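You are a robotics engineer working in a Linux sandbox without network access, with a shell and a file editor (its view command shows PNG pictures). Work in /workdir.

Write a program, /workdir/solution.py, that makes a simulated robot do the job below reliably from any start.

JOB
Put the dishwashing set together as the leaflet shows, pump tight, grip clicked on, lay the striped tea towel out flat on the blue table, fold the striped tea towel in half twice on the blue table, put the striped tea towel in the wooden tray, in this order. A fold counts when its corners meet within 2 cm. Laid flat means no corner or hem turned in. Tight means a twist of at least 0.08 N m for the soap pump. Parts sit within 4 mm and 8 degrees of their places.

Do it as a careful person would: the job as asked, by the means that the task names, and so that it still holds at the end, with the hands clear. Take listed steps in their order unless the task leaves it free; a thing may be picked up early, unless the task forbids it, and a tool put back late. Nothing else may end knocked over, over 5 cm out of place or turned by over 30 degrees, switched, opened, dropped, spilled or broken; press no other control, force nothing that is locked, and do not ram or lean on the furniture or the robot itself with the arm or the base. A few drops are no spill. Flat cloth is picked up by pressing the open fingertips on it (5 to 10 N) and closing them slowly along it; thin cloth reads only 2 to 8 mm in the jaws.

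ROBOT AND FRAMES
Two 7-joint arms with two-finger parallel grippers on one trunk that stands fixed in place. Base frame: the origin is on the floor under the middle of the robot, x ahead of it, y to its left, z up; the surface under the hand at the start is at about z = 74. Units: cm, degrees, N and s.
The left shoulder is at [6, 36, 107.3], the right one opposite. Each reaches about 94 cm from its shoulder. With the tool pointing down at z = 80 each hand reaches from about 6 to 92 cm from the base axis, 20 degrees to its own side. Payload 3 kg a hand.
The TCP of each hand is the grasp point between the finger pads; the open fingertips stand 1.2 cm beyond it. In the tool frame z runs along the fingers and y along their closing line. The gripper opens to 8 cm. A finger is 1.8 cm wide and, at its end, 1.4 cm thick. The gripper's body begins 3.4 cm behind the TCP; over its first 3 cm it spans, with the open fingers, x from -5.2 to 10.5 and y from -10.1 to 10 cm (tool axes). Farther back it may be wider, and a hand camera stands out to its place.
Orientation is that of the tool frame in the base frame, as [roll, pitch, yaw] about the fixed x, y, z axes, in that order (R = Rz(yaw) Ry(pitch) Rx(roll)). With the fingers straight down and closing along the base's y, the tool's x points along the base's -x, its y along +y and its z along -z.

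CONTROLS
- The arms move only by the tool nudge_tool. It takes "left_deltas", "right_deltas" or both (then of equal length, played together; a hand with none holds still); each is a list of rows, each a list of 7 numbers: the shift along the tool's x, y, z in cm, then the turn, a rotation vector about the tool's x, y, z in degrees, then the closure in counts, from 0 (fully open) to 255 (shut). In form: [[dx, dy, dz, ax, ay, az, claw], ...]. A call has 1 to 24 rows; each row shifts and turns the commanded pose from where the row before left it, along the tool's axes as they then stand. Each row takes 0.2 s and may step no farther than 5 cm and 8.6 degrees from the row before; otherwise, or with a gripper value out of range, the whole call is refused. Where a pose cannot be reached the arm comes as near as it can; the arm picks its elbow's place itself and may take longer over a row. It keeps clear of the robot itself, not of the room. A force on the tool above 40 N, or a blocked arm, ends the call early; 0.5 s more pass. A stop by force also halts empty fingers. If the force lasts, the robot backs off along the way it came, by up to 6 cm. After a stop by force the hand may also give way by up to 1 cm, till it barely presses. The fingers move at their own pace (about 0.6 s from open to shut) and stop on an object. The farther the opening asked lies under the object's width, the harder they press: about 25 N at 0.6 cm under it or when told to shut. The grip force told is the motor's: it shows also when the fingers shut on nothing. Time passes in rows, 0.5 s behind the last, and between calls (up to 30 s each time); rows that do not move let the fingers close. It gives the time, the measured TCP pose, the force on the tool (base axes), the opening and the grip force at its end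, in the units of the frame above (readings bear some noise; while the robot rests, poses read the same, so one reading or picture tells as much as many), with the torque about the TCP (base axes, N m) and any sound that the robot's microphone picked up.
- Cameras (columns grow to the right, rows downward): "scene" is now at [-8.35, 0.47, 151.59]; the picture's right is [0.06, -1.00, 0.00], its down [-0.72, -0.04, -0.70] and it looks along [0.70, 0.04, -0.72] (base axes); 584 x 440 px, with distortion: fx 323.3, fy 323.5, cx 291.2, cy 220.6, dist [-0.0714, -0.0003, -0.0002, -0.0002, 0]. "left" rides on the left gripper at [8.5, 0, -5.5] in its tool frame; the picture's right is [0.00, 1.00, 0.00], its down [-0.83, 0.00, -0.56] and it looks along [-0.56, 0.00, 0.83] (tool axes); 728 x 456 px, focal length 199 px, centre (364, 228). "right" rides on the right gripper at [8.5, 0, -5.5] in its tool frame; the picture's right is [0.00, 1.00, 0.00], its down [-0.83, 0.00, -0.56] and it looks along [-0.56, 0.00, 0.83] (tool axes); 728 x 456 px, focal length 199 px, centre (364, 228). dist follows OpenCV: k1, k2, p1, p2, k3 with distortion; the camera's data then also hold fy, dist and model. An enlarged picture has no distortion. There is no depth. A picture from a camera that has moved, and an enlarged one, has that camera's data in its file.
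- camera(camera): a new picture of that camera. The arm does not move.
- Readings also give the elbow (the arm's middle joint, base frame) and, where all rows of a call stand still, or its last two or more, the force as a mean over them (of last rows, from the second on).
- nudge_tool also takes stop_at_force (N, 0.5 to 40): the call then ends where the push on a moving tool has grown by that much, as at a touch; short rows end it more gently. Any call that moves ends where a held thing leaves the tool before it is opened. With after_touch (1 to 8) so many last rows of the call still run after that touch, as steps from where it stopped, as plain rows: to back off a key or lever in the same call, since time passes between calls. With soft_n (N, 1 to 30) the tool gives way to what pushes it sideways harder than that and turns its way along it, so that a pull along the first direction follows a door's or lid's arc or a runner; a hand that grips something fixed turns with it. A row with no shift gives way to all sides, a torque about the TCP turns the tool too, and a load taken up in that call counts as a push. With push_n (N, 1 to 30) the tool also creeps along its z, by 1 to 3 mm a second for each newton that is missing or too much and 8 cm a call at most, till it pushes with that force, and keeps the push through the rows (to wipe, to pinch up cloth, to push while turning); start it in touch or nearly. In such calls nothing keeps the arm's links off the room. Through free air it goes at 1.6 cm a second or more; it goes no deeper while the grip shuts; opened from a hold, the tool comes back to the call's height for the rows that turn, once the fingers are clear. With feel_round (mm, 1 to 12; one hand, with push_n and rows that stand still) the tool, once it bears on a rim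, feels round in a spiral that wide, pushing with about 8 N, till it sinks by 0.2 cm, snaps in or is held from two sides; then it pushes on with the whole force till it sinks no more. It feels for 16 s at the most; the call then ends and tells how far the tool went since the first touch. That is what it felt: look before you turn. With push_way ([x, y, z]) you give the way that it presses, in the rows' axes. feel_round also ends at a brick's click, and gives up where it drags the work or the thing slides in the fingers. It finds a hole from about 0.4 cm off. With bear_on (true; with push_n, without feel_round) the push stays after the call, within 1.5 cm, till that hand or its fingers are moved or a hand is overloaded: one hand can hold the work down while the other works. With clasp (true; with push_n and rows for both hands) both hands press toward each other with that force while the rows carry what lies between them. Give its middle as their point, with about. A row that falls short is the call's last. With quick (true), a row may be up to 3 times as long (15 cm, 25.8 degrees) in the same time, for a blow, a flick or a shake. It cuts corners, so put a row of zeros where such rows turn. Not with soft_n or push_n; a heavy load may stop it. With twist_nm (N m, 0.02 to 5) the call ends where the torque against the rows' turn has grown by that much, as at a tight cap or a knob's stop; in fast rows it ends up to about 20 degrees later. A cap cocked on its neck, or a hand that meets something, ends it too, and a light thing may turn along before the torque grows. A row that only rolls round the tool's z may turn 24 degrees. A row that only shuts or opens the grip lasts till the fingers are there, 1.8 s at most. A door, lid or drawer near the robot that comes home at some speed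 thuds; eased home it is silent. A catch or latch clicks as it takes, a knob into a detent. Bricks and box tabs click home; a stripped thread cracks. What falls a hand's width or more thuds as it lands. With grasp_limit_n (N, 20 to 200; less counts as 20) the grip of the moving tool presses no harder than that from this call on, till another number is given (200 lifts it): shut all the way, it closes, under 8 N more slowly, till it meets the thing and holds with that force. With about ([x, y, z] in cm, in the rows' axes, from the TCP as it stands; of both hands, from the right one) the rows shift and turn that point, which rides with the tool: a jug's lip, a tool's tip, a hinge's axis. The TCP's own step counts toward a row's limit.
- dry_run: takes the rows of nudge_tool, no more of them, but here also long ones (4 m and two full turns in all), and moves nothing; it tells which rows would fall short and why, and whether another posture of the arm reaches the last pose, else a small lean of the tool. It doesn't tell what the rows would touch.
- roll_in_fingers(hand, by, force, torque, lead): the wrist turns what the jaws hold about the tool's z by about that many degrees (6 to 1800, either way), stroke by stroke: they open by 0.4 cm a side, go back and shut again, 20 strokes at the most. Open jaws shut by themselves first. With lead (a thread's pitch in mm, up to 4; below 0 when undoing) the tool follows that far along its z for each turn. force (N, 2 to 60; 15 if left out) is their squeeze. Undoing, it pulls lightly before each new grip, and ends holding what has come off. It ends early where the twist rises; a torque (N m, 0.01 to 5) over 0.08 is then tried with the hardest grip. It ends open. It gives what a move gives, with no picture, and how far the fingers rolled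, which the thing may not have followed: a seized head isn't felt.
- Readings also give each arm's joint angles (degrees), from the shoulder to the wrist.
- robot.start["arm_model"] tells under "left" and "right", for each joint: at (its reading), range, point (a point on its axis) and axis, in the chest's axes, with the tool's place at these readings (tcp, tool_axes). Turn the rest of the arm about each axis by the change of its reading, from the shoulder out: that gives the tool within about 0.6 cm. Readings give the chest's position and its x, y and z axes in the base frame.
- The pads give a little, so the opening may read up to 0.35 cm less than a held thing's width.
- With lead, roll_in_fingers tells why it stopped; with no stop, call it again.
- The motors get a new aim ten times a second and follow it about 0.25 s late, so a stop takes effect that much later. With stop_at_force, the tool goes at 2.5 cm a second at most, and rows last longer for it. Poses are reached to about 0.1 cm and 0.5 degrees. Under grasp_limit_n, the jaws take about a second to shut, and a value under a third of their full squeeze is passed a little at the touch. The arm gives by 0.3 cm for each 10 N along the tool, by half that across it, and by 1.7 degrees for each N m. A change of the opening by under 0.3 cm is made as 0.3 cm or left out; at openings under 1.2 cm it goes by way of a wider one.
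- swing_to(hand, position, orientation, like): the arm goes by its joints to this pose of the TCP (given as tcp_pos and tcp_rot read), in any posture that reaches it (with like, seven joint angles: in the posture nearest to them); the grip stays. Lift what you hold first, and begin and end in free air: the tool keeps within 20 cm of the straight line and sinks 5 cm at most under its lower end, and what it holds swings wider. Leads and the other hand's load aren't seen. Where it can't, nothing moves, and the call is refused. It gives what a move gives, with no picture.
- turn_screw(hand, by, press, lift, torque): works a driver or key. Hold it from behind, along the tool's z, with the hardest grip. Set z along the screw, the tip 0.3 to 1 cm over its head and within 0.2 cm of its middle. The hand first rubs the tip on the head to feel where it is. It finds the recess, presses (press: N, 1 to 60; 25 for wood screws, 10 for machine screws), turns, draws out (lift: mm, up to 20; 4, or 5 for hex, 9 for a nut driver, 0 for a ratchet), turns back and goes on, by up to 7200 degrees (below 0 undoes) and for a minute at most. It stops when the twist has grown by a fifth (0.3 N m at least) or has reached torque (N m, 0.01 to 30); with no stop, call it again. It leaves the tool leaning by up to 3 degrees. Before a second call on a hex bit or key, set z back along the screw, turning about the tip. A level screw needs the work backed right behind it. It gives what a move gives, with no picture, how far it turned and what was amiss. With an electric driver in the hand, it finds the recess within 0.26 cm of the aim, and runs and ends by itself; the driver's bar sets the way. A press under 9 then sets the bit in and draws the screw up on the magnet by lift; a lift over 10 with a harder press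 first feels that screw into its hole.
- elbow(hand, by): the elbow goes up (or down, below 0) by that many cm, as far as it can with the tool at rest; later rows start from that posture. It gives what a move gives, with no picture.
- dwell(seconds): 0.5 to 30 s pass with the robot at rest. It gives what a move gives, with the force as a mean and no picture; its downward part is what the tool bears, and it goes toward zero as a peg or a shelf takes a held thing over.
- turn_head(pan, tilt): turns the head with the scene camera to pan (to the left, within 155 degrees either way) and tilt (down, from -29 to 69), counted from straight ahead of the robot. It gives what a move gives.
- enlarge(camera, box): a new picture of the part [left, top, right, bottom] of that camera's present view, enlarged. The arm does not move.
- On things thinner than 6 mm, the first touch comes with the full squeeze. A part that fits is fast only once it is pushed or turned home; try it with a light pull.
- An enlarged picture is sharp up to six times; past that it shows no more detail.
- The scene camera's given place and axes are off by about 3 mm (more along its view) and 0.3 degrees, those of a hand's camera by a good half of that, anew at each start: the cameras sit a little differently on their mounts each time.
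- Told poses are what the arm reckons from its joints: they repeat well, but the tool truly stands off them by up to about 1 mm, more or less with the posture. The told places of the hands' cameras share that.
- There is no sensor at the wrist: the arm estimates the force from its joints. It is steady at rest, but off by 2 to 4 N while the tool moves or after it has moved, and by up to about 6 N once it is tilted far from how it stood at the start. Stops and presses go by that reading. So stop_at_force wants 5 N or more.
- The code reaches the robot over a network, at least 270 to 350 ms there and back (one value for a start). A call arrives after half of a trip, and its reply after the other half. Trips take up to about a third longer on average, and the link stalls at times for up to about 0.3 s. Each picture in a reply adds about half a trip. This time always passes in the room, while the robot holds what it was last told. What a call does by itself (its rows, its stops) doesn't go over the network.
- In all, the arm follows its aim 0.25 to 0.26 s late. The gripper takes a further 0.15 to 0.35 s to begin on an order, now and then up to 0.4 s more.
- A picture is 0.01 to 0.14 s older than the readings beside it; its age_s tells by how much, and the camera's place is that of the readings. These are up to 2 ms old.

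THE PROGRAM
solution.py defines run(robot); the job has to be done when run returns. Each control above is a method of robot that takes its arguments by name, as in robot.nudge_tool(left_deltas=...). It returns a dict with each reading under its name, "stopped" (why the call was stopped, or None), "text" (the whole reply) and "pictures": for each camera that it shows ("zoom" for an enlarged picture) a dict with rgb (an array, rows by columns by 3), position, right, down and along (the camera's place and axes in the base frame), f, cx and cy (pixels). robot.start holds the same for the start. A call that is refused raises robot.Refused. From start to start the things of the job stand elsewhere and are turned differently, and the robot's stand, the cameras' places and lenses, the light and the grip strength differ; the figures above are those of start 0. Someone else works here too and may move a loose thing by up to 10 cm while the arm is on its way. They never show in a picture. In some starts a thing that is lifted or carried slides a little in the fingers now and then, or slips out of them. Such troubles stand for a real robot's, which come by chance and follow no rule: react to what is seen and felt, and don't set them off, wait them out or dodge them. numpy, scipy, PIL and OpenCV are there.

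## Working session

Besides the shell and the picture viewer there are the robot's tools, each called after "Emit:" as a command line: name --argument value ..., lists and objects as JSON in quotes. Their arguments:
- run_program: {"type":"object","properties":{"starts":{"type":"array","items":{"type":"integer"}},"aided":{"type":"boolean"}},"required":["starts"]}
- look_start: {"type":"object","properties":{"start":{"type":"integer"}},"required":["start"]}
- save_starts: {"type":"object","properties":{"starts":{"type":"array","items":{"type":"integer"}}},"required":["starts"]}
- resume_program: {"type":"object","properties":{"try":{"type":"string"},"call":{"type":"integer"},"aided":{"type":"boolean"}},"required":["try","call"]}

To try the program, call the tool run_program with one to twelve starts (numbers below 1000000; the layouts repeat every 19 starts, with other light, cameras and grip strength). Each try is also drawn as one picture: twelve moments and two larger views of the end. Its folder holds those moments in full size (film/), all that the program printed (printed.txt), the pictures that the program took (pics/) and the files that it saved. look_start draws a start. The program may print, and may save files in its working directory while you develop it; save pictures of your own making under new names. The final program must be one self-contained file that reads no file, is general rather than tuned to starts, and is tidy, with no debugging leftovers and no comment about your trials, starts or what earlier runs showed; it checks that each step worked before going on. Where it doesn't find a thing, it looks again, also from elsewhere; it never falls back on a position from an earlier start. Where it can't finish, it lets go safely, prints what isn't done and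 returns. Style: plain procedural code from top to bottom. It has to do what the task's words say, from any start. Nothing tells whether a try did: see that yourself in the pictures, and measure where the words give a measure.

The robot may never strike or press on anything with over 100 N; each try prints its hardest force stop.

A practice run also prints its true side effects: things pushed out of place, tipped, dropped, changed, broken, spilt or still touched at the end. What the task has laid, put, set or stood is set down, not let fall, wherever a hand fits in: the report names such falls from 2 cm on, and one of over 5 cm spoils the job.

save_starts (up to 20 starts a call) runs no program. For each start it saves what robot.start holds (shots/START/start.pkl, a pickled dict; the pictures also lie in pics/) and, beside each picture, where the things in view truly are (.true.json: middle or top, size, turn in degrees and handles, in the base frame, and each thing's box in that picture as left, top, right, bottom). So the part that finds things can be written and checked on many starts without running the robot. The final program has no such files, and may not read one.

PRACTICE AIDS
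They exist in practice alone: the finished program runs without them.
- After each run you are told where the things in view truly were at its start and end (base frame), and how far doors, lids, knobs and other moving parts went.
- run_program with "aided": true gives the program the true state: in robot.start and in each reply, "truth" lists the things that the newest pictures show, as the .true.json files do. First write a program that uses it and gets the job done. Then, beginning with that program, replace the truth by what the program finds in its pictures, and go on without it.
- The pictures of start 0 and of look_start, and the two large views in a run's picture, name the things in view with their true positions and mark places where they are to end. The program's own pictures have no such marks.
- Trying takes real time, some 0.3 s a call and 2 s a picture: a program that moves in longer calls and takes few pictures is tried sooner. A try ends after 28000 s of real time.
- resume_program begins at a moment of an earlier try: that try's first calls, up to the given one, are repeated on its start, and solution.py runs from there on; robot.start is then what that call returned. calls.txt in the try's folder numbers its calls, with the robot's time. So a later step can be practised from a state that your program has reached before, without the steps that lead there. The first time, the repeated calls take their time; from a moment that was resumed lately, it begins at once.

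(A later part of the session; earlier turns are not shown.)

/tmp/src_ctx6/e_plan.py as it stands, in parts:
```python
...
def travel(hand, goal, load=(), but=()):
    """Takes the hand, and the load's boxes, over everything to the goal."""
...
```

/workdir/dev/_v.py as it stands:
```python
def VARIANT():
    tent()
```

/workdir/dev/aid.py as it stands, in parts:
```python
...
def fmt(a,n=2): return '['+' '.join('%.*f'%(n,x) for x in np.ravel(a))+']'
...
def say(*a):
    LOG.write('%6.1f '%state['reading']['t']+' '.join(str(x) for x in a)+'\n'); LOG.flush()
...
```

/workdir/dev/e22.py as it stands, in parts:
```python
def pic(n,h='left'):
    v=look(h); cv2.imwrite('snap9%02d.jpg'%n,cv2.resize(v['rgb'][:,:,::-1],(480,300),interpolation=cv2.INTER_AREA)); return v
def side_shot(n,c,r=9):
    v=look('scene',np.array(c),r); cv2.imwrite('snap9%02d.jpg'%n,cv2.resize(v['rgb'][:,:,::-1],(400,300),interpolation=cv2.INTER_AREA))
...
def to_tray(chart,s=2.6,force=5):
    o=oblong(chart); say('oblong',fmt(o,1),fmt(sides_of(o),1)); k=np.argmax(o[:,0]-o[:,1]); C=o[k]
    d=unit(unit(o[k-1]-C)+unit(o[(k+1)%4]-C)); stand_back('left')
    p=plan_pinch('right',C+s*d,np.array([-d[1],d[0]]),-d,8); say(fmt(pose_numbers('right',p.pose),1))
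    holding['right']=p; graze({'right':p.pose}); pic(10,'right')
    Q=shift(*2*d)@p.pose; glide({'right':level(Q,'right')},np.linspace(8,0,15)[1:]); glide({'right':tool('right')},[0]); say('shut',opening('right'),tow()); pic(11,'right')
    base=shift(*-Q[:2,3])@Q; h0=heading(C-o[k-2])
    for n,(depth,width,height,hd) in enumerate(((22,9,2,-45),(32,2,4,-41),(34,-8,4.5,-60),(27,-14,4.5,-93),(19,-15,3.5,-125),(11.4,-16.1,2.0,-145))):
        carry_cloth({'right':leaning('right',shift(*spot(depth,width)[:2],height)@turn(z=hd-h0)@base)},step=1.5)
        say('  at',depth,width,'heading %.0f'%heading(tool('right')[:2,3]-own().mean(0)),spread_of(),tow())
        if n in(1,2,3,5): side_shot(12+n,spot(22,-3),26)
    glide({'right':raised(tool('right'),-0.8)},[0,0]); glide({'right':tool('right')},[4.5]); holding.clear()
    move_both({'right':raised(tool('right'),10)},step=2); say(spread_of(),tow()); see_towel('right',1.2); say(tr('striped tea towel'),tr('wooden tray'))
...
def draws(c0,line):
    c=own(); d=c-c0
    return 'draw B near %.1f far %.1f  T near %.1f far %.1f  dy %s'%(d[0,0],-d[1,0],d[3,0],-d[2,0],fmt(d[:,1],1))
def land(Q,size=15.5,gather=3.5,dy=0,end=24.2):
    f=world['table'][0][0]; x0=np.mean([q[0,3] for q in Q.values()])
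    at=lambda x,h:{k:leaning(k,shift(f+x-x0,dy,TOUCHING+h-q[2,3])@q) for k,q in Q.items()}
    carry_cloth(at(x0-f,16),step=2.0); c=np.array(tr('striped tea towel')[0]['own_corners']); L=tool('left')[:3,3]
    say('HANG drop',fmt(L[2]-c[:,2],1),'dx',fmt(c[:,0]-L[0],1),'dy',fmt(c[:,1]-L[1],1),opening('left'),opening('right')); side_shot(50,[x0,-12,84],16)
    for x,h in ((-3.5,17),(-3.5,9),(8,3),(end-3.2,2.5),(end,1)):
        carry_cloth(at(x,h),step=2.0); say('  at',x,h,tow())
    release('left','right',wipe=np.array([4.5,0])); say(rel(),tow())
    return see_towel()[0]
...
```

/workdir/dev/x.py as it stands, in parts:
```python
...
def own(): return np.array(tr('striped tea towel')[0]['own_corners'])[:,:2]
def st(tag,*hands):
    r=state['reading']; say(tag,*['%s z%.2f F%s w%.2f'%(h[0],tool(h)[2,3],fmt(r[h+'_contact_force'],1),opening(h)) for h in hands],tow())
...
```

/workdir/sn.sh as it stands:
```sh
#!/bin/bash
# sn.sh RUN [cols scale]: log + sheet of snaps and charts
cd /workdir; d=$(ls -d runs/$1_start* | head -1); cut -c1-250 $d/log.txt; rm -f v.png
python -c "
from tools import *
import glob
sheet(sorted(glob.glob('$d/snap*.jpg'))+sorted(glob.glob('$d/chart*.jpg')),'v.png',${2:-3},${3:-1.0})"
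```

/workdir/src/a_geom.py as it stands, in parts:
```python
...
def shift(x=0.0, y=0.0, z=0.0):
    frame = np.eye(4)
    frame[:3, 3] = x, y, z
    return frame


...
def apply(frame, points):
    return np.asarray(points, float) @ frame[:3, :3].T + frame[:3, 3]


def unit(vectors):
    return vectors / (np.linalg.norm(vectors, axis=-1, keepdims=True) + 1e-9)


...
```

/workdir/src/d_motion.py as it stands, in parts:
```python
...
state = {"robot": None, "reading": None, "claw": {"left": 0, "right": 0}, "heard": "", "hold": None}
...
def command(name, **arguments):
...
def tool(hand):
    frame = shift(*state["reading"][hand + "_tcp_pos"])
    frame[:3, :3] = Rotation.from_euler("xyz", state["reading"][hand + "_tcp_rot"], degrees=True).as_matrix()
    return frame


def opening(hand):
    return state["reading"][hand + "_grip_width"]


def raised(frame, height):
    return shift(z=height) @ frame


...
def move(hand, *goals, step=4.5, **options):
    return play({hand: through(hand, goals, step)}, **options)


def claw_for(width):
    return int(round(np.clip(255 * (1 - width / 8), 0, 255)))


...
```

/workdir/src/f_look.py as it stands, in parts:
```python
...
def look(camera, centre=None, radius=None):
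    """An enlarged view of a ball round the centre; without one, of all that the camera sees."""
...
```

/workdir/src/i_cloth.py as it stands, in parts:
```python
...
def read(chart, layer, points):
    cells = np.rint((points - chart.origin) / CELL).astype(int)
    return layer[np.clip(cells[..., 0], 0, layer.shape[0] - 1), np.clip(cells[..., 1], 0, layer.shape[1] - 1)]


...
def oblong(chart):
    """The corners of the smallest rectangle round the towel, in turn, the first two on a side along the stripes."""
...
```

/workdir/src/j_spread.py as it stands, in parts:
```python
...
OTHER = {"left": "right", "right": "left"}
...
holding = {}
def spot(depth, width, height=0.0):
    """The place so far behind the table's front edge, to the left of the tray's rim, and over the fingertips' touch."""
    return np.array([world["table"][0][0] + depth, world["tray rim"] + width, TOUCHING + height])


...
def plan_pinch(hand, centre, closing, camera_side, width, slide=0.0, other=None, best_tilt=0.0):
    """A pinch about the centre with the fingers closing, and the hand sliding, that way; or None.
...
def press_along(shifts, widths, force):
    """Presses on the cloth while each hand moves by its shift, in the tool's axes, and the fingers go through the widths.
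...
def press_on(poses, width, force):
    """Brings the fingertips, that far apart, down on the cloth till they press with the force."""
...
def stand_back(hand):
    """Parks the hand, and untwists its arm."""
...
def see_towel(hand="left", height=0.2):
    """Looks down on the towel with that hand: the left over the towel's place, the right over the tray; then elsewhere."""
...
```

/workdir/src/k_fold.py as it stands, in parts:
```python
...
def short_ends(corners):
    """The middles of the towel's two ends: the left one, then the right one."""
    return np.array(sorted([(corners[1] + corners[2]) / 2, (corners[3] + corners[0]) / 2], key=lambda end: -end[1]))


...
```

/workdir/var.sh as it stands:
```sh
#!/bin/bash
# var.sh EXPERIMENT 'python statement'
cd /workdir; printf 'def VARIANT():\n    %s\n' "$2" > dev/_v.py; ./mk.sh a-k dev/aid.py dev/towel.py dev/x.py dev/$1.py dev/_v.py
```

View /workdir/v.png

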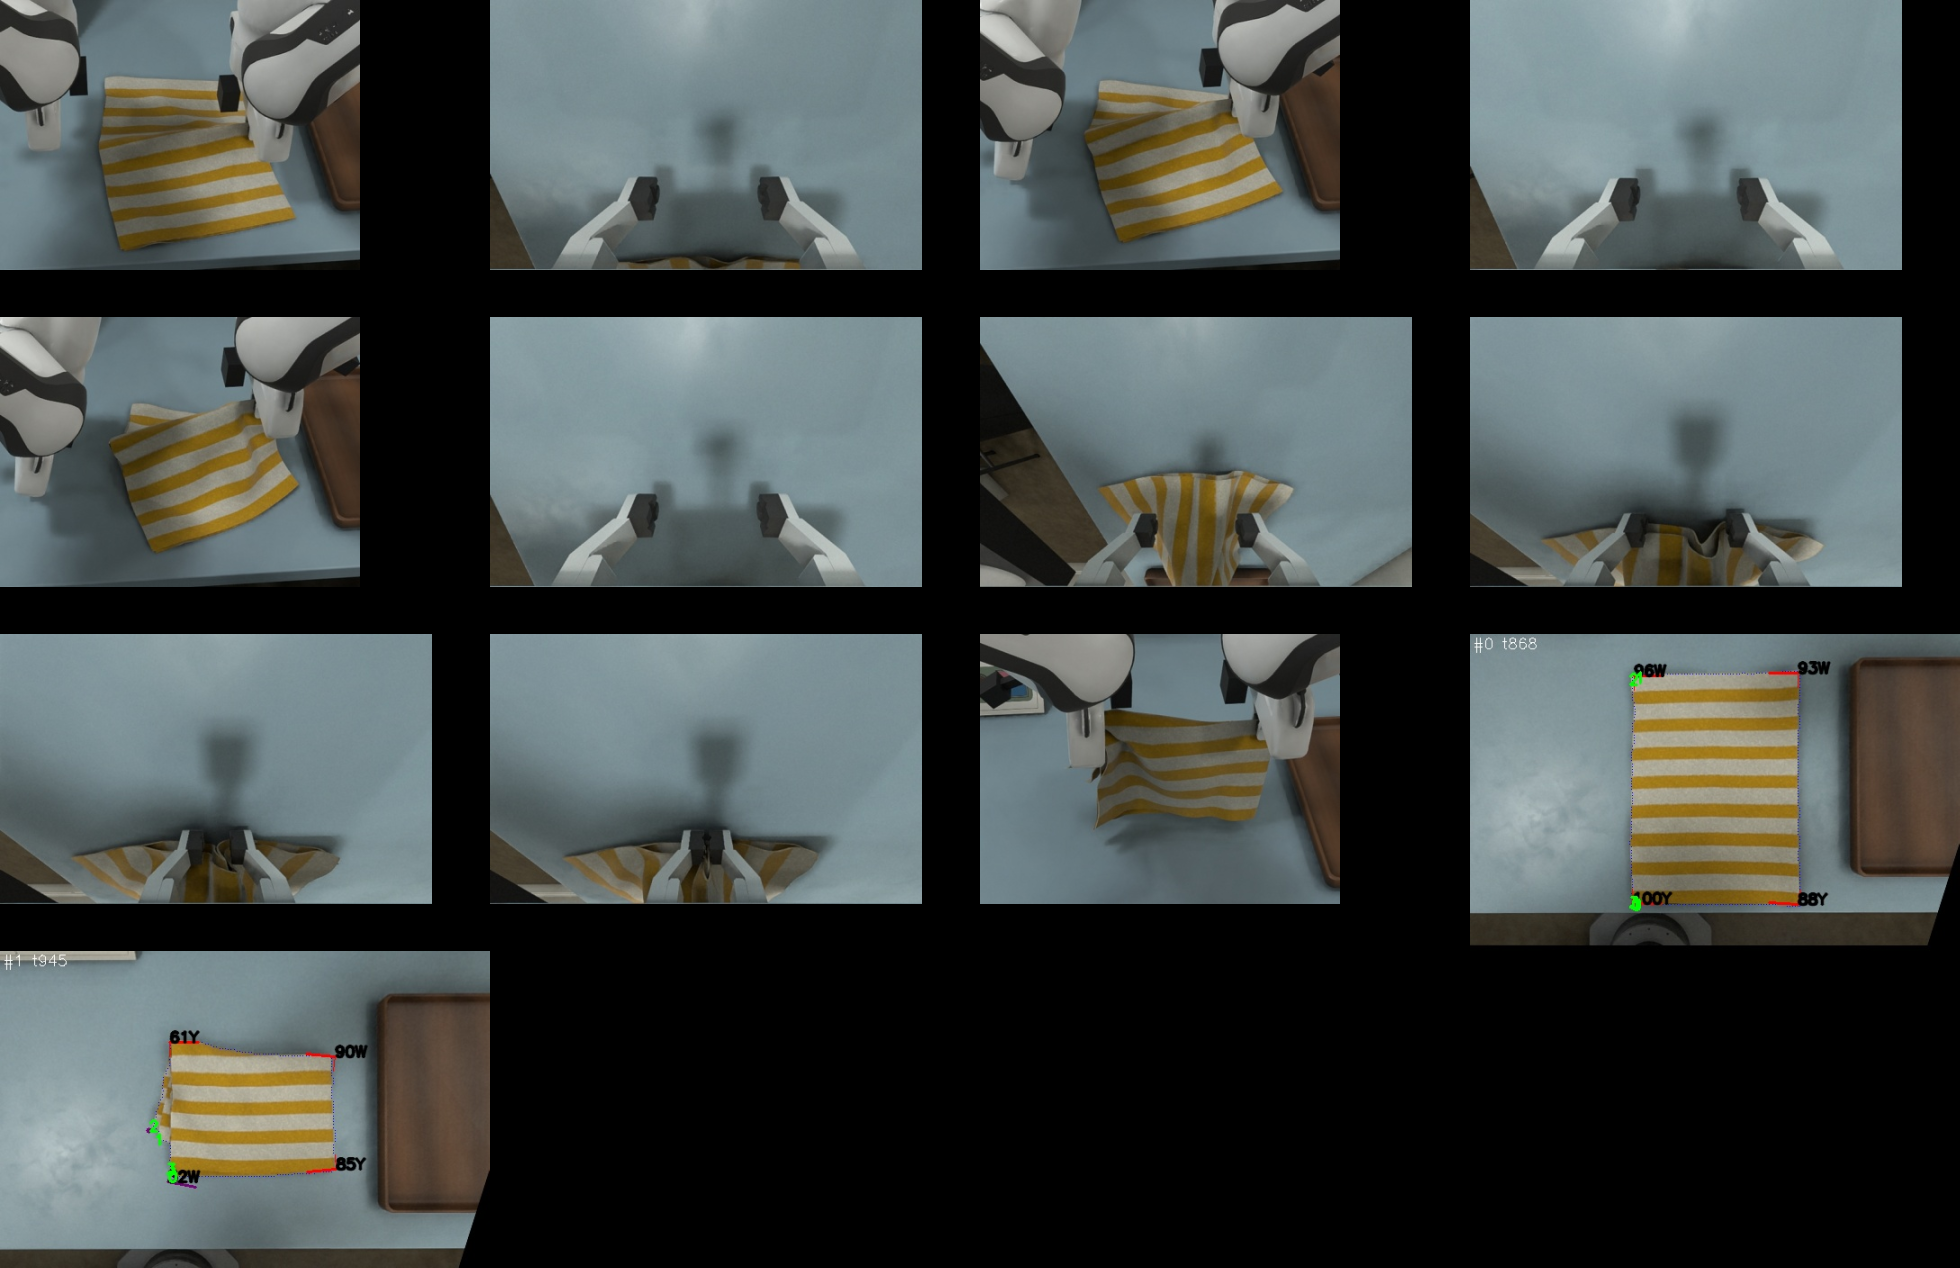

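```bash
cd /workdir
cat >> dev/e22.py <<'E'
def tent2(w=7,lift=6,inset=3.0,wide=5,force=5,n=8):
    o=oblong(see_towel()[0]); say('oblong',fmt(o,1)); c0=own()
    for h in OTHER: stand_back(h)
    left,right=short_ends(o); line=unit(right-left); across=np.array([-line[1],line[0]])
    R=plan_pinch('right',right-2.2*line,across,line,w); L=plan_pinch('left',left+(inset+0.3+0.12*lift)*line,across,-line,wide)
    holding.update(left=L,right=R); press_on({'right':R.pose},w,8)
    press_along({'right':(0,0,0)},np.linspace(w,0,9)[1:],8); say('crease',opening('right'),draws(c0,line))
    state['claw']['left']=claw_for(wide); travel('left',raised(L.pose,8))
    move('right',raised(R.pose,lift),step=1.0); say('lift',draws(c0,line)); move('left',raised(L.pose,3.5)); pic(1)
    move('left',raised(L.pose,0.2),step=0.5,stop_at_force=6); press_along({'left':(0,0,0)},[wide]*4,force); st('down','left'); say(draws(c0,line)); pic(2)
    rows=[[0.1*(-1)**k,0,0,0,0,0,claw_for(x)] for k,x in enumerate(np.linspace(wide,0,n+1)[1:])]+[[0,0,0,0,0,0,255]]; state['claw']['left']=255
    command('nudge_tool',left_deltas=rows,push_n=force,grasp_limit_n=200); say('shut',opening('left'),draws(c0,line)); pic(3)
    Q={h:tool(h) for h in OTHER}; span=np.linalg.norm(Q['left'][:3,3]-Q['right'][:3,3]); say('span',span)
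    Q['right']=shift(0,Q['left'][1,3]-span-Q['right'][1,3]+0.2,0)@Q['right']
    return land(Q,dy=spot(0,8)[1]-right[1])
E
./var.sh e22 'tent2()'
```

```text
2303 solution.py
```

Emit:
resume_program --try "028_start18" --call 413 --aided true

```text
start 18: the program ran to its end; ended at 944 s after 34 calls; force stops 0; side effects: st grid on the floor; st pad1 on the floor; st pad2 on the floor; st bottle on the floor; st pump on the floor; st soap on the floor; picture: runs/049_start18/film.png
truly, at the start (base frame, cm): stoneware organizer middle [71.6, 26.5, 75.5], turned -102.0 degrees; drain insert middle [58.0, 20.5, 76.3], turned -15.0 degrees; scouring pad middle [64.9, 45.8, 76.5], turned -130.0 degrees; scouring pad middle [47.2, 13.4, 76.5], turned -122.0 degrees; amber soap bottle middle [70.8, -2.8, 79.1], turned 87.0 degrees; brush cup middle [47.3, -3.6, 75.4], turned 3.0 degrees; dish soap cake middle [54.3, 8.9, 74.6], turned -20.0 degrees; pot brush head middle [47.1, 21.9, 76.3], turned -96.0 degrees; soap pump middle [51.2, 6.6, 76.2], turned 33.0 degrees; pot brush grip middle [61.5, -1.3, 75.8], turned 40.0 degrees; striped tea towel middle [68.0, -15.7, 76.7], its own corners [[69.4, -14.0, 74.3], [78.9, -8.5, 76.7], [66.7, -10.9, 79.8], [62.1, -27.8, 74.1]], 16% lying open; blue table top [69.9, -5.0, 74.0], turned -90.0 degrees; tray top [60.0, -42.0, 74.5], turned -90.0 degrees; pump stand middle [57.5, 34.0, 78.2], turned -90.0 degrees; wooden tray middle [60.0, -42.0, 75.1], turned -90.0 degrees
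truly, at the end (base frame, cm): stoneware organizer middle [68.9, 40.0, 75.5], turned -82.0 degrees; drain insert middle [37.2, 67.5, 2.8], turned 31.0 degrees; scouring pad middle [42.8, 79.5, 1.7], turned 155.0 degrees; scouring pad middle [41.8, 75.5, 2.9], turned 154.0 degrees; amber soap bottle middle [55.7, 70.5, 2.9], turned 90.0 degrees; brush cup middle [-231.0, -580.0, -5998.7], turned -24.0 degrees; dish soap cake middle [30.0, 69.8, 2.1], turned -24.0 degrees; pot brush head middle [38.6, 71.0, 2.8], turned 133.0 degrees; soap pump middle [37.5, 75.3, 2.8], turned -93.0 degrees; pot brush grip middle [36.0, 79.4, 2.3], turned -146.0 degrees; striped tea towel middle [58.8, -11.5, 74.4], its own corners [[51.0, -0.9, 74.5], [51.3, -1.3, 74.1], [51.9, -0.7, 74.1], [53.3, -0.5, 74.8]], 25% lying open; blue table top [69.9, -5.0, 74.0], turned -90.0 degrees; tray top [60.0, -42.0, 74.5], turned -90.0 degrees
```

```bash
cd /workdir && ./sn.sh 049 3 1.0 | grep -v '  at'
```

```text
 862.3 table ((39.9, 99.9), (-65.0, 55.0)) leaflet None [41.2 -1.7 74.1] [72.7 -2.1 75.0] [72.5 -1.3 75.1] [41.5 -1.3 74.2] open 0.52 top 75.3
 868.9 chart #0 area 0.54 [41.2 -1.7 74.1] [72.7 -2.1 75.0] [72.5 -1.3 75.1] [41.5 -1.3 74.2] open 0.52 top 75.3
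 868.9 oblong [73.7 -24.4 73.7 -0.8 41.1 -0.8 41.1 -24.4]
 884.4 pressed r z75.43 F8.6
 894.5 crease 0.73 draw B near 0.2 far 0.1  T near 0.1 far 0.1  dy [-1.6 -1.0 -1.1 -1.5]
 901.9 lift draw B near 0.8 far 0.6  T near 0.7 far 0.6  dy [-2.8 -2.5 -2.6 -2.8]
 908.6 down l z75.55 F[3.0 -2.0 4.6] w4.96 [42.0 -4.6 74.1] [72.0 -4.6 75.0] [71.8 -3.9 75.0] [42.3 -4.2 74.2] open 0.44 top 81.4
 908.6 draw B near 0.8 far 0.7  T near 0.8 far 0.7  dy [-2.9 -2.5 -2.6 -2.9]
 911.8 shut 0.5 draw B near 4.0 far 1.7  T near 4.6 far 1.7  dy [-1.7 -2.1 -2.1 -1.7]
 911.8 span 18.18360525308444
 914.9 HANG drop [15.5 14.9 14.4 14.0] dx [-0.2 1.5 1.7 -2.2] dy [2.2 1.5 2.6 1.7] 0.5 0.36
 934.5 released ('left', 'right') {'wipe': array([4.5, 0. ])} [51.0 -0.9 74.5] [51.3 -1.3 74.1] [51.9 -0.7 74.1] [53.3 -0.5 74.8] open 0.25 top 76.1
 934.5 rel [0.3 -0.4 -0.4] [0.9 0.2 -0.4] [2.3 0.4 0.3] MAXD 2.35 [51.0 -0.9 74.5] [51.3 -1.3 74.1] [51.9 -0.7 74.1] [53.3 -0.5 74.8] open 0.25 top 76.1
 942.7 chart #1 area 0.27 [51.0 -0.9 74.5] [51.3 -1.3 74.1] [51.9 -0.7 74.1] [53.3 -0.5 74.8] open 0.25 top 76.1
```

View /workdir/v.png

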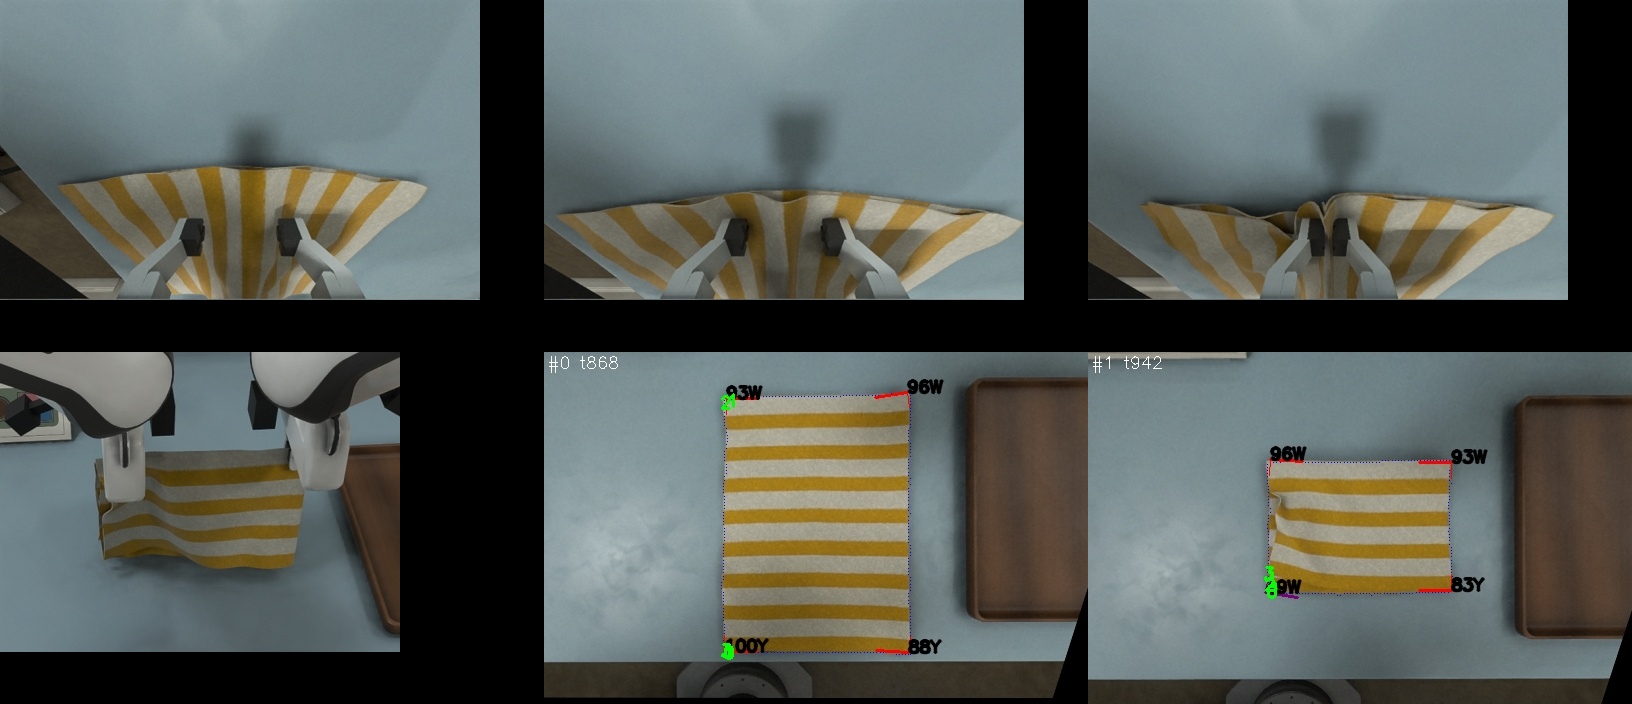

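```bash
cd /workdir && grep '  at' runs/049_start18/log.txt | cut -c1-150
./var.sh e22 'to_tray(tent2(inset=1.5))'; python - <<'E'
s=open('/workdir/dev/e22.py').read()
s=s.replace("((22,9,2,-45),(32,2,4,-41),(34,-8,4.5,-60),(27,-14,4.5,-93),(19,-15,3.5,-125),(11.4,-16.1,2.0,-145))","((24,6,2.5,-35),(32,0,4,-38),(35,-11,4.5,-58),(28,-19,4.5,-93),(19,-20,3.5,-125),(11.4,-16.5,2.0,-148))")
s=s.replace("side_shot(12+n","side_shot(62+n").replace("pic(10,'right')","pic(60,'right')").replace("pic(11,'right')","pic(61,'right')")
open('/workdir/dev/e22.py','w').write(s)
E
./var.sh e22 'to_tray(tent2(inset=1.5))'
```

```text
 918.5   at -3.5 17 [35.8 -1.4 76.8] [37.4 -2.3 77.3] [38.4 -0.9 77.9] [34.5 -1.7 78.4] open 0.08 top 93.3
 920.5   at -3.5 9 [37.1 -1.1 69.0] [38.5 -2.0 69.6] [38.7 -0.8 70.1] [35.3 -1.6 70.4] open 0.08 top 85.4
 922.8   at 8 3 [36.9 -0.4 72.0] [38.1 -1.1 71.7] [38.2 -0.2 71.9] [38.2 0.2 73.9] open 0.19 top 79.3
 925.1   at 21.0 2.5 [48.9 -0.4 74.5] [49.1 -0.9 74.1] [49.7 -0.2 74.1] [51.0 0.0 74.8] open 0.22 top 78.7
 926.4   at 24.2 1 [51.0 -0.8 74.5] [51.3 -1.3 74.1] [51.8 -0.7 74.1] [53.4 -0.4 74.7] open 0.23 top 77.4
2303 solution.py
2303 solution.py
```

Emit:
resume_program --try "028_start18" --call 413 --aided true

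```text
start 18: the program ran to its end; ended at 994 s after 59 calls; force stops 0; side effects: st grid on the floor; st pad1 on the floor; st pad2 on the floor; st bottle on the floor; st pump on the floor; st soap on the floor; picture: runs/050_start18/film.png
truly, at the start (base frame, cm): stoneware organizer middle [71.6, 26.5, 75.5], turned -102.0 degrees; drain insert middle [58.0, 20.5, 76.3], turned -15.0 degrees; scouring pad middle [64.9, 45.8, 76.5], turned -130.0 degrees; scouring pad middle [47.2, 13.4, 76.5], turned -122.0 degrees; amber soap bottle middle [70.8, -2.8, 79.1], turned 87.0 degrees; brush cup middle [47.3, -3.6, 75.4], turned 3.0 degrees; dish soap cake middle [54.3, 8.9, 74.6], turned -20.0 degrees; pot brush head middle [47.1, 21.9, 76.3], turned -96.0 degrees; soap pump middle [51.2, 6.6, 76.2], turned 33.0 degrees; pot brush grip middle [61.5, -1.3, 75.8], turned 40.0 degrees; striped tea towel middle [68.0, -15.7, 76.7], its own corners [[69.4, -14.0, 74.3], [78.9, -8.5, 76.7], [66.7, -10.9, 79.8], [62.1, -27.8, 74.1]], 16% lying open; blue table top [69.9, -5.0, 74.0], turned -90.0 degrees; tray top [60.0, -42.0, 74.5], turned -90.0 degrees; pump stand middle [57.5, 34.0, 78.2], turned -90.0 degrees; wooden tray middle [60.0, -42.0, 75.1], turned -90.0 degrees
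truly, at the end (base frame, cm): stoneware organizer middle [68.9, 40.0, 75.5], turned -82.0 degrees; drain insert middle [37.2, 67.5, 2.8], turned 31.0 degrees; scouring pad middle [42.8, 79.5, 1.7], turned 155.0 degrees; scouring pad middle [41.8, 75.5, 2.9], turned 154.0 degrees; amber soap bottle middle [55.7, 70.5, 2.9], turned 90.0 degrees; brush cup middle [-231.0, -580.0, -5998.7], turned -24.0 degrees; dish soap cake middle [30.0, 69.8, 2.1], turned -24.0 degrees; pot brush head middle [38.6, 71.0, 2.8], turned 133.0 degrees; soap pump middle [37.5, 75.3, 2.8], turned -93.0 degrees; pot brush grip middle [36.0, 79.4, 2.3], turned -146.0 degrees; striped tea towel middle [62.9, -42.5, 75.6], its own corners [[67.0, -30.4, 78.5], [69.4, -30.9, 76.6], [75.9, -43.4, 78.0], [75.9, -43.3, 78.2]], 31% lying open; blue table top [69.9, -5.0, 74.0], turned -90.0 degrees; tray top [60.0, -42.0, 74.5], turned -90.0 degrees; wooden tray middle [60.0, -42.0, 75.1], turned -90.0 degrees
```

```bash
cd /workdir && ./sn.sh 050 4 0.9 | tail -n +4
```

```text
 884.5 pressed r z75.43 F8.9
 894.0 crease 0.7 draw B near 0.2 far 0.1  T near 0.1 far 0.1  dy [-1.5 -1.1 -1.2 -1.5]
 901.7 lift draw B near 0.8 far 0.6  T near 0.7 far 0.6  dy [-2.8 -2.5 -2.5 -2.7]
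 908.3 down l z75.57 F[2.2 -0.9 4.4] w4.96 [42.0 -4.6 74.1] [72.0 -4.6 75.0] [71.8 -3.9 75.0] [42.2 -4.1 74.2] open 0.43 top 81.4
 908.3 draw B near 0.8 far 0.7  T near 0.7 far 0.7  dy [-2.9 -2.5 -2.6 -2.8]
 911.6 shut 0.31 draw B near 2.2 far 1.8  T near 2.4 far 2.0  dy [-1.9 -2.0 -1.9 -1.9]
 911.6 span 19.634525713650433
 914.7 HANG drop [17.0 15.9 15.0 14.9] dx [-3.5 7.3 -0.1 -1.6] dy [-2.7 -6.9 0.3 0.7] 0.28 0.36
 918.4   at -3.5 17 [38.1 -10.3 70.4] [44.5 -11.1 75.2] [36.2 -1.5 77.5] [34.2 -1.2 77.6] open 0.14 top 93.0
 920.3   at -3.5 9 [37.6 -18.8 60.4] [37.5 -14.3 61.2] [38.2 -0.9 69.8] [35.1 -1.2 69.5] open 0.12 top 85.0
 922.6   at 8 3 [38.7 -16.2 61.7] [40.4 -13.1 62.5] [39.2 -1.0 70.1] [37.6 -1.6 70.2] open 0.22 top 79.1
 924.9   at 21.0 2.5 [39.0 -17.4 74.9] [39.4 -14.3 73.9] [48.3 -1.2 74.1] [48.0 -1.3 74.2] open 0.29 top 78.6
 926.2   at 24.2 1 [41.9 -17.5 75.0] [42.1 -14.4 74.1] [50.7 -1.4 74.1] [50.4 -1.5 74.2] open 0.3 top 77.3
 933.7 released ('left', 'right') {'wipe': array([4.5, 0. ])} [41.9 -17.5 75.0] [42.1 -14.4 74.1] [50.7 -1.4 74.1] [50.4 -1.5 74.2] open 0.32 top 77.3
 933.7 rel [0.2 3.1 -0.9] [8.8 16.1 -0.9] [8.5 16.0 -0.8] MAXD 18.37 [41.9 -17.5 75.0] [42.1 -14.4 74.1] [50.7 -1.4 74.1] [50.4 -1.5 74.2] open 0.32 top 77.3
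 942.0 chart #1 area 0.33 [41.9 -17.5 75.0] [42.1 -14.4 74.1] [50.7 -1.4 74.1] [50.4 -1.5 74.2] open 0.32 top 77.3
 942.0 oblong [40.8 -1.8 42.2 -27.2 67.6 -25.8 66.1 -0.4] [25.4 25.4]
 951.3 [65.6 -24.0 75.3 138.2 0.0 -0.0]
 961.9 touch stopped in row 10 (right hand) r z75.23 F[-0.2 -0.4 -0.4] w7.95 [41.9 -17.5 75.0] [42.1 -14.4 74.1] [50.7 -1.4 74.1] [50.4 -1.5 74.2] open 0.32 top 77.3
 963.0 eased r z75.24 F[0.1 0.4 0.2] w7.95 [41.9 -17.5 75.0] [42.1 -14.4 74.1] [50.7 -1.4 74.1] [50.4 -1.5 74.2] open 0.32 top 77.3
 968.4 shut 0.25 [41.7 -17.4 75.0] [42.1 -14.4 74.1] [51.1 -1.3 74.1] [50.9 -1.4 74.2] open 0.31 top 77.6
 970.4   at 24 6 heading -45 MAXD 18.61 [41.7 -16.7 75.0] [42.4 -13.7 74.1] [53.2 -2.1 74.1] [52.9 -2.2 74.2] open 0.31 top 79.6
 972.7   at 32 0 heading -44 MAXD 18.61 [49.8 -23.2 75.0] [50.5 -20.2 74.1] [61.3 -8.6 74.1] [61.0 -8.6 74.2] open 0.3 top 80.9
 975.7   at 35 -11 heading -66 MAXD 18.41 [57.3 -26.1 74.3] [59.1 -23.6 74.1] [73.3 -17.0 74.1] [73.1 -17.0 74.2] open 0.3 top 81.4
 979.5   at 28 -19 heading -95 MAXD 17.00 [60.8 -27.5 76.7] [63.7 -27.1 74.1] [77.6 -27.1 74.1] [77.3 -27.1 74.2] open 0.3 top 81.3
 982.4   at 19 -20 heading -125 MAXD 17.25 [63.8 -29.2 79.2] [66.8 -28.7 76.1] [78.9 -35.8 74.1] [78.7 -35.6 74.2] open 0.3 top 80.5
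 984.5   at 11.4 -16.5 heading -153 MAXD 16.23 [67.0 -30.2 78.4] [69.4 -30.9 76.6] [76.4 -43.4 77.5] [76.5 -43.3 77.7] open 0.31 top 79.2
 990.4 MAXD 15.76 [67.0 -30.4 78.5] [69.4 -30.9 76.6] [75.9 -43.4 78.0] [75.9 -43.3 78.2] open 0.31 top 78.5
 993.2 chart #2 area 0.33 [67.0 -30.4 78.5] [69.4 -30.9 76.6] [75.9 -43.4 78.0] [75.9 -43.3 78.2] open 0.31 top 78.5
 993.2 [{'name': 'striped tea towel', 'centre': [62.9, -42.5, 75.6], 'corners': [[70.5, -57.0, 76.2], [75.9, -43.3, 78.2], [53.7, -34.7, 76.1], [51.1, -48.1, 76.5]], 'top_z': 78.5, 'own_corners': [[67.0, -30.4, 78.5], [69.4, -30.9, 76.6], [75.9, -43.
```

View /workdir/v.png

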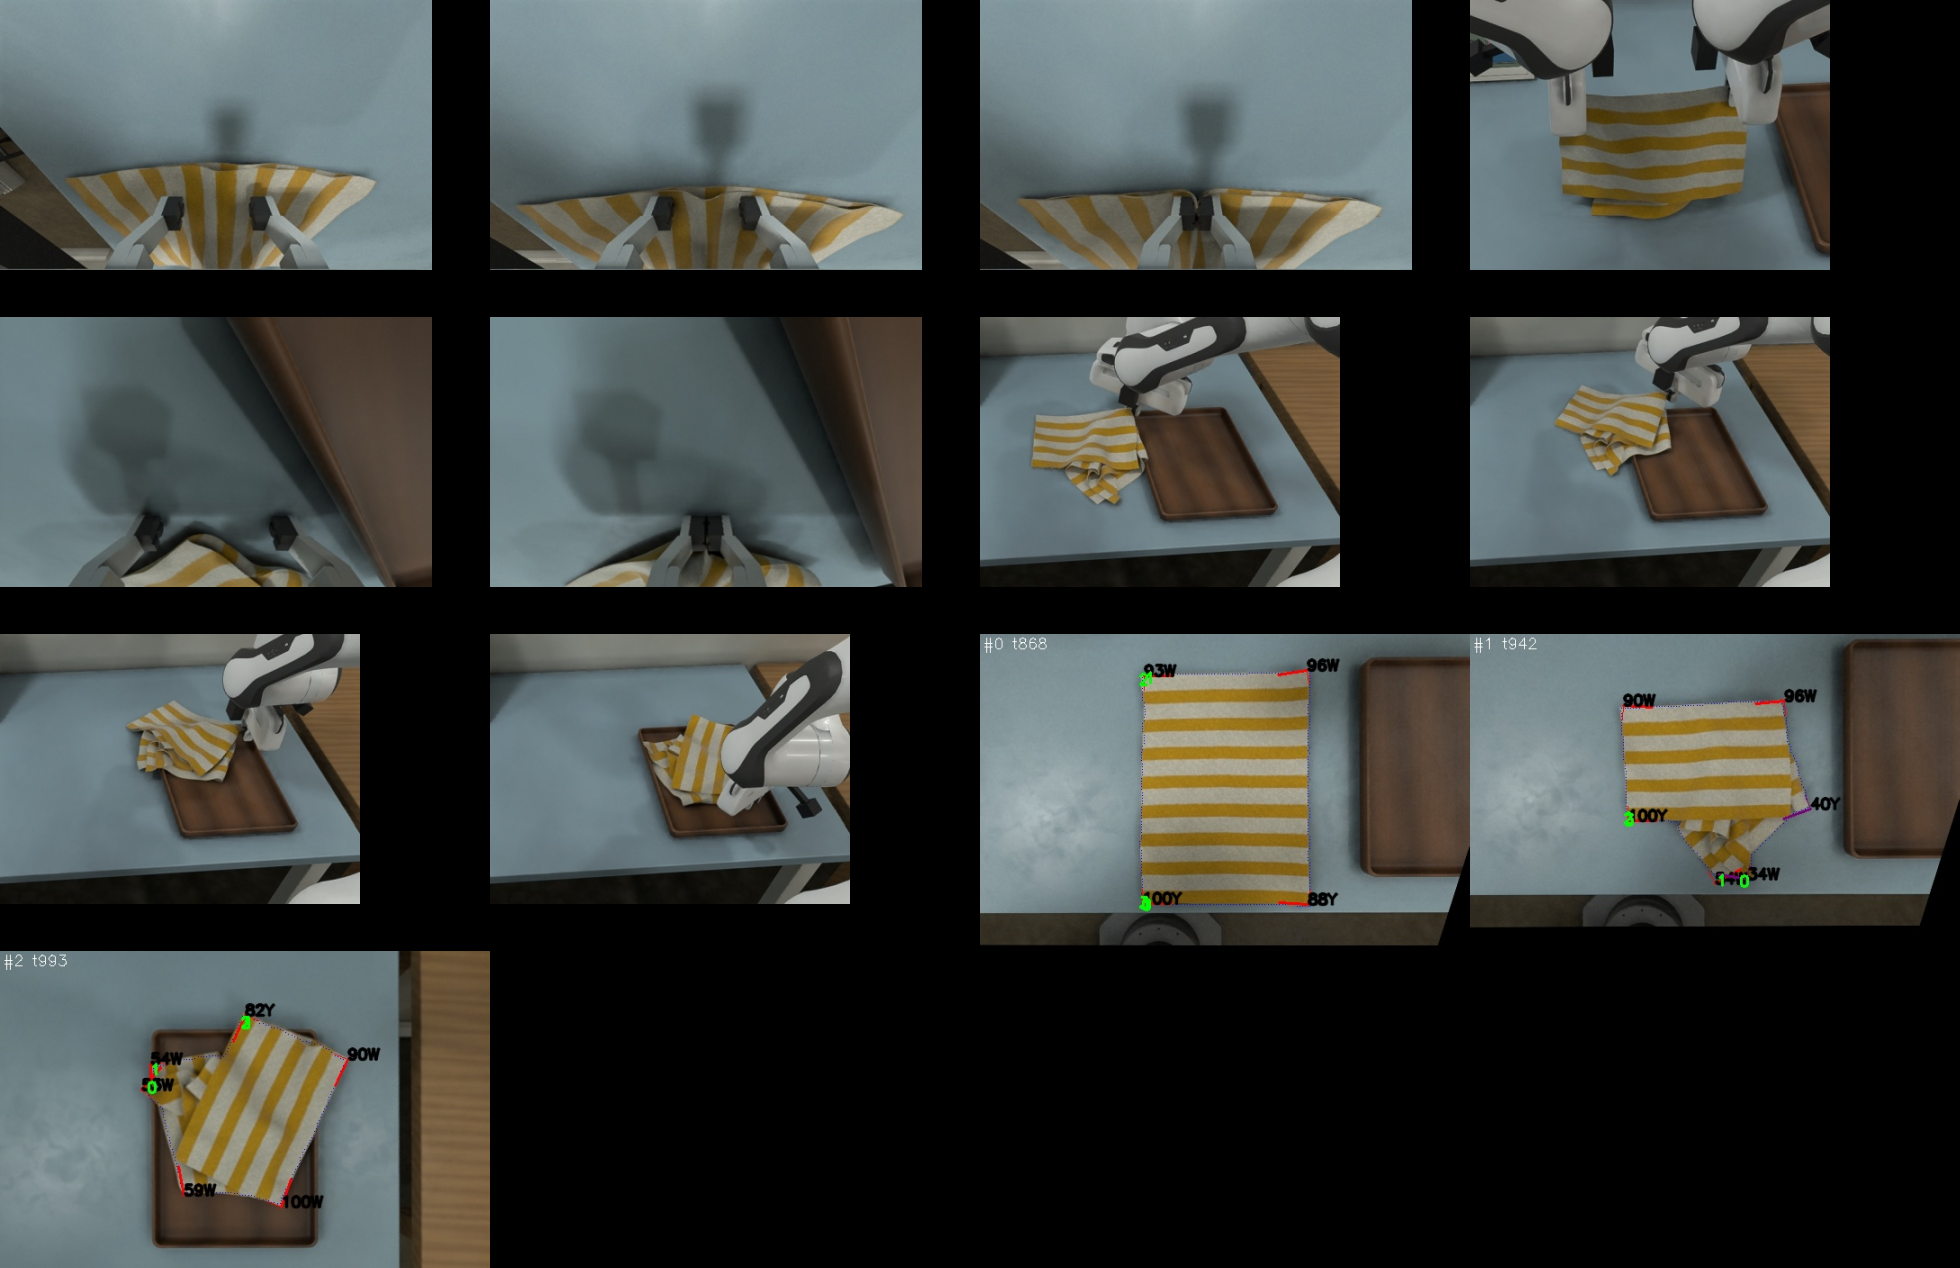

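```bash
cd /workdir
cat >> dev/e22.py <<'E'
def close_up(n,h='left',r=5):
    v=look(h,apply(tool(h),[1.5,0,0.3]),r); cv2.imwrite('snap9%02d.jpg'%n,cv2.resize(v['rgb'][:,:,::-1],(480,300),interpolation=cv2.INTER_AREA))
def tent3(w=7,lift=5,inset=2.3,wide=7,force=5,stops=(4,2.6,1.8,1.2,0),shots=True,landing=True):
    o=oblong(see_towel()[0]); say('oblong',fmt(o,1)); c0=own()
    for h in OTHER: stand_back(h)
    left,right=short_ends(o); line=unit(right-left); across=np.array([-line[1],line[0]])
    R=plan_pinch('right',right-2.2*line,across,line,w); L=plan_pinch('left',left+(inset+0.3+0.12*lift)*line,across,-line,wide)
    holding.update(left=L,right=R); press_on({'right':R.pose},w,8)
    press_along({'right':(0,0,0)},np.linspace(w,0,9)[1:],8); say('crease',opening('right'),draws(c0,line))
    state['claw']['left']=claw_for(wide); travel('left',raised(L.pose,8))
    move('right',raised(R.pose,lift),step=1.0); say('lift',draws(c0,line)); move('left',raised(L.pose,2.5))
    move('left',raised(L.pose,0.2),step=0.5,stop_at_force=6); press_along({'left':(0,0,0)},[wide]*4,force); st('down','left'); say(draws(c0,line)); close_up(0,r=7)
    for n,(a,b) in enumerate(zip((wide,*stops),stops)):
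        rows=[[0,0,0,0,0,0,claw_for(x)] for x in np.linspace(a,b,max(int((a-b)/0.9),1)+1)[1:]]; state['claw']['left']=claw_for(b)
        command('nudge_tool',left_deltas=rows,push_n=force,grasp_limit_n=200); say('w',opening('left'),fmt(tool('left')[:3,3]),draws(c0,line))
        if shots: close_up(1+n)
    Q={h:tool(h) for h in OTHER}; span=np.linalg.norm(Q['left'][:3,3]-Q['right'][:3,3]); say('span',span)
    Q['right']=shift(0,Q['left'][1,3]-span-Q['right'][1,3]+0.2,0)@Q['right']
    return land(Q,dy=spot(0,8)[1]-right[1])
E
sed -i 's/side_shot(50,\[x0,-12,84\],16)/side_shot(50,[x0,-12,84],16); close_up(51,r=9)/' dev/e22.py; ./var.sh e22 'tent3()'
```

```text
2322 solution.py
```

Emit:
resume_program --try "028_start18" --call 413 --aided true

```text
start 18: the program ran to its end; ended at 951 s after 42 calls; force stops 0; side effects: st grid on the floor; st pad1 on the floor; st pad2 on the floor; st bottle on the floor; st pump on the floor; st soap on the floor; picture: runs/051_start18/film.png
truly, at the start (base frame, cm): stoneware organizer middle [71.6, 26.5, 75.5], turned -102.0 degrees; drain insert middle [58.0, 20.5, 76.3], turned -15.0 degrees; scouring pad middle [64.9, 45.8, 76.5], turned -130.0 degrees; scouring pad middle [47.2, 13.4, 76.5], turned -122.0 degrees; amber soap bottle middle [70.8, -2.8, 79.1], turned 87.0 degrees; brush cup middle [47.3, -3.6, 75.4], turned 3.0 degrees; dish soap cake middle [54.3, 8.9, 74.6], turned -20.0 degrees; pot brush head middle [47.1, 21.9, 76.3], turned -96.0 degrees; soap pump middle [51.2, 6.6, 76.2], turned 33.0 degrees; pot brush grip middle [61.5, -1.3, 75.8], turned 40.0 degrees; striped tea towel middle [68.0, -15.7, 76.7], its own corners [[69.4, -14.0, 74.3], [78.9, -8.5, 76.7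], [66.7, -10.9, 79.8], [62.1, -27.8, 74.1]], 16% lying open; blue table top [69.9, -5.0, 74.0], turned -90.0 degrees; tray top [60.0, -42.0, 74.5], turned -90.0 degrees; pump stand middle [57.5, 34.0, 78.2], turned -90.0 degrees; wooden tray middle [60.0, -42.0, 75.1], turned -90.0 degrees
truly, at the end (base frame, cm): stoneware organizer middle [68.9, 40.0, 75.5], turned -82.0 degrees; drain insert middle [37.2, 67.5, 2.8], turned 31.0 degrees; scouring pad middle [42.8, 79.5, 1.7], turned 155.0 degrees; scouring pad middle [41.8, 75.5, 2.9], turned 154.0 degrees; amber soap bottle middle [55.7, 70.5, 2.9], turned 90.0 degrees; brush cup middle [-231.0, -580.0, -5998.7], turned -24.0 degrees; dish soap cake middle [30.0, 69.8, 2.1], turned -24.0 degrees; pot brush head middle [38.6, 71.0, 2.8], turned 133.0 degrees; soap pump middle [37.5, 75.3, 2.8], turned -93.0 degrees; pot brush grip middle [36.0, 79.4, 2.3], turned -146.0 degrees; striped tea towel middle [58.4, -10.9, 74.4], its own corners [[50.2, -0.5, 74.6], [50.7, -0.6, 74.1], [53.6, 0.8, 74.1], [52.5, 0.4, 74.7]], 28% lying open; blue table top [69.9, -5.0, 74.0], turned -90.0 degrees; tray top [60.0, -42.0, 74.5], turned -90.0 degrees
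```

```bash
cd /workdir && rm runs/051_start18/chart00.jpg; ./sn.sh 051 3 1.0 | tail -n +4
```

```text
 884.6 pressed r z75.43 F5.8
 889.5 crease 0.36 draw B near 0.2 far 0.1  T near 0.1 far 0.1  dy [-1.6 -1.1 -1.2 -1.6]
 897.4 lift draw B near 0.6 far 0.4  T near 0.6 far 0.4  dy [-2.3 -2.1 -2.2 -2.3]
 903.0 down l z75.56 F[2.5 -0.8 4.8] w6.94 [41.8 -4.0 74.1] [72.2 -4.3 75.0] [72.0 -3.5 75.0] [42.1 -3.6 74.2] open 0.45 top 80.4
 903.0 draw B near 0.6 far 0.5  T near 0.6 far 0.5  dy [-2.3 -2.2 -2.2 -2.3]
 905.8 w 3.98 [57.38 -4.01 75.56] draw B near 2.1 far 1.8  T near 2.2 far 1.9  dy [-1.6 -1.6 -1.6 -1.6]
 908.4 w 2.63 [57.36 -4.02 75.56] draw B near 2.8 far 2.5  T near 3.1 far 2.6  dy [-1.2 -1.2 -1.3 -1.2]
 910.4 w 1.65 [57.39 -4.03 75.57] draw B near 2.9 far 2.7  T near 3.4 far 2.9  dy [-1.2 -1.3 -1.1 -1.1]
 912.9 w 1.2 [57.39 -4.03 75.57] draw B near 2.5 far 2.6  T near 3.6 far 3.3  dy [-1.4 -1.6 -1.0 -1.1]
 919.4 w 0.45 [57.38 -4.01 75.57] draw B near 2.7 far 2.7  T near 3.9 far 3.6  dy [-1.3 -1.5 -0.8 -0.9]
 919.4 span 18.69644083776375
 922.4 HANG drop [15.4 14.8 12.0 12.6] dx [-0.6 1.5 2.7 -1.4] dy [2.0 1.3 3.1 2.9] 0.45 0.36
 926.9   at -3.5 17 [34.9 -0.6 77.0] [36.8 -1.3 77.5] [38.8 0.3 80.2] [34.3 0.2 79.8] open 0.08 top 94.6
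 928.9   at -3.5 9 [35.8 -0.6 69.0] [37.8 -1.2 69.6] [38.9 0.6 72.4] [34.9 0.2 71.7] open 0.08 top 86.6
 931.1   at 8 3 [37.2 -0.1 70.8] [39.2 -0.7 70.9] [38.9 1.1 73.4] [38.0 0.9 73.2] open 0.19 top 80.6
 933.5   at 21.0 2.5 [48.3 -0.2 74.3] [48.8 -0.3 74.1] [51.8 1.0 74.1] [50.6 0.7 74.5] open 0.23 top 80.2
 934.7   at 24.2 1 [50.3 -0.5 74.7] [50.7 -0.6 74.1] [53.7 0.8 74.1] [52.7 0.4 74.7] open 0.24 top 78.7
 941.8 released ('left', 'right') {'wipe': array([4.5, 0. ])} [50.2 -0.5 74.6] [50.7 -0.6 74.1] [53.6 0.8 74.1] [52.5 0.4 74.7] open 0.28 top 77.2
 941.8 rel [0.5 -0.1 -0.5] [3.4 1.3 -0.5] [2.3 0.9 0.1] MAXD 3.67 [50.2 -0.5 74.6] [50.7 -0.6 74.1] [53.6 0.8 74.1] [52.5 0.4 74.7] open 0.28 top 77.2
 950.1 chart #1 area 0.29 [50.2 -0.5 74.6] [50.7 -0.6 74.1] [53.6 0.8 74.1] [52.5 0.4 74.7] open 0.28 top 77.2
```

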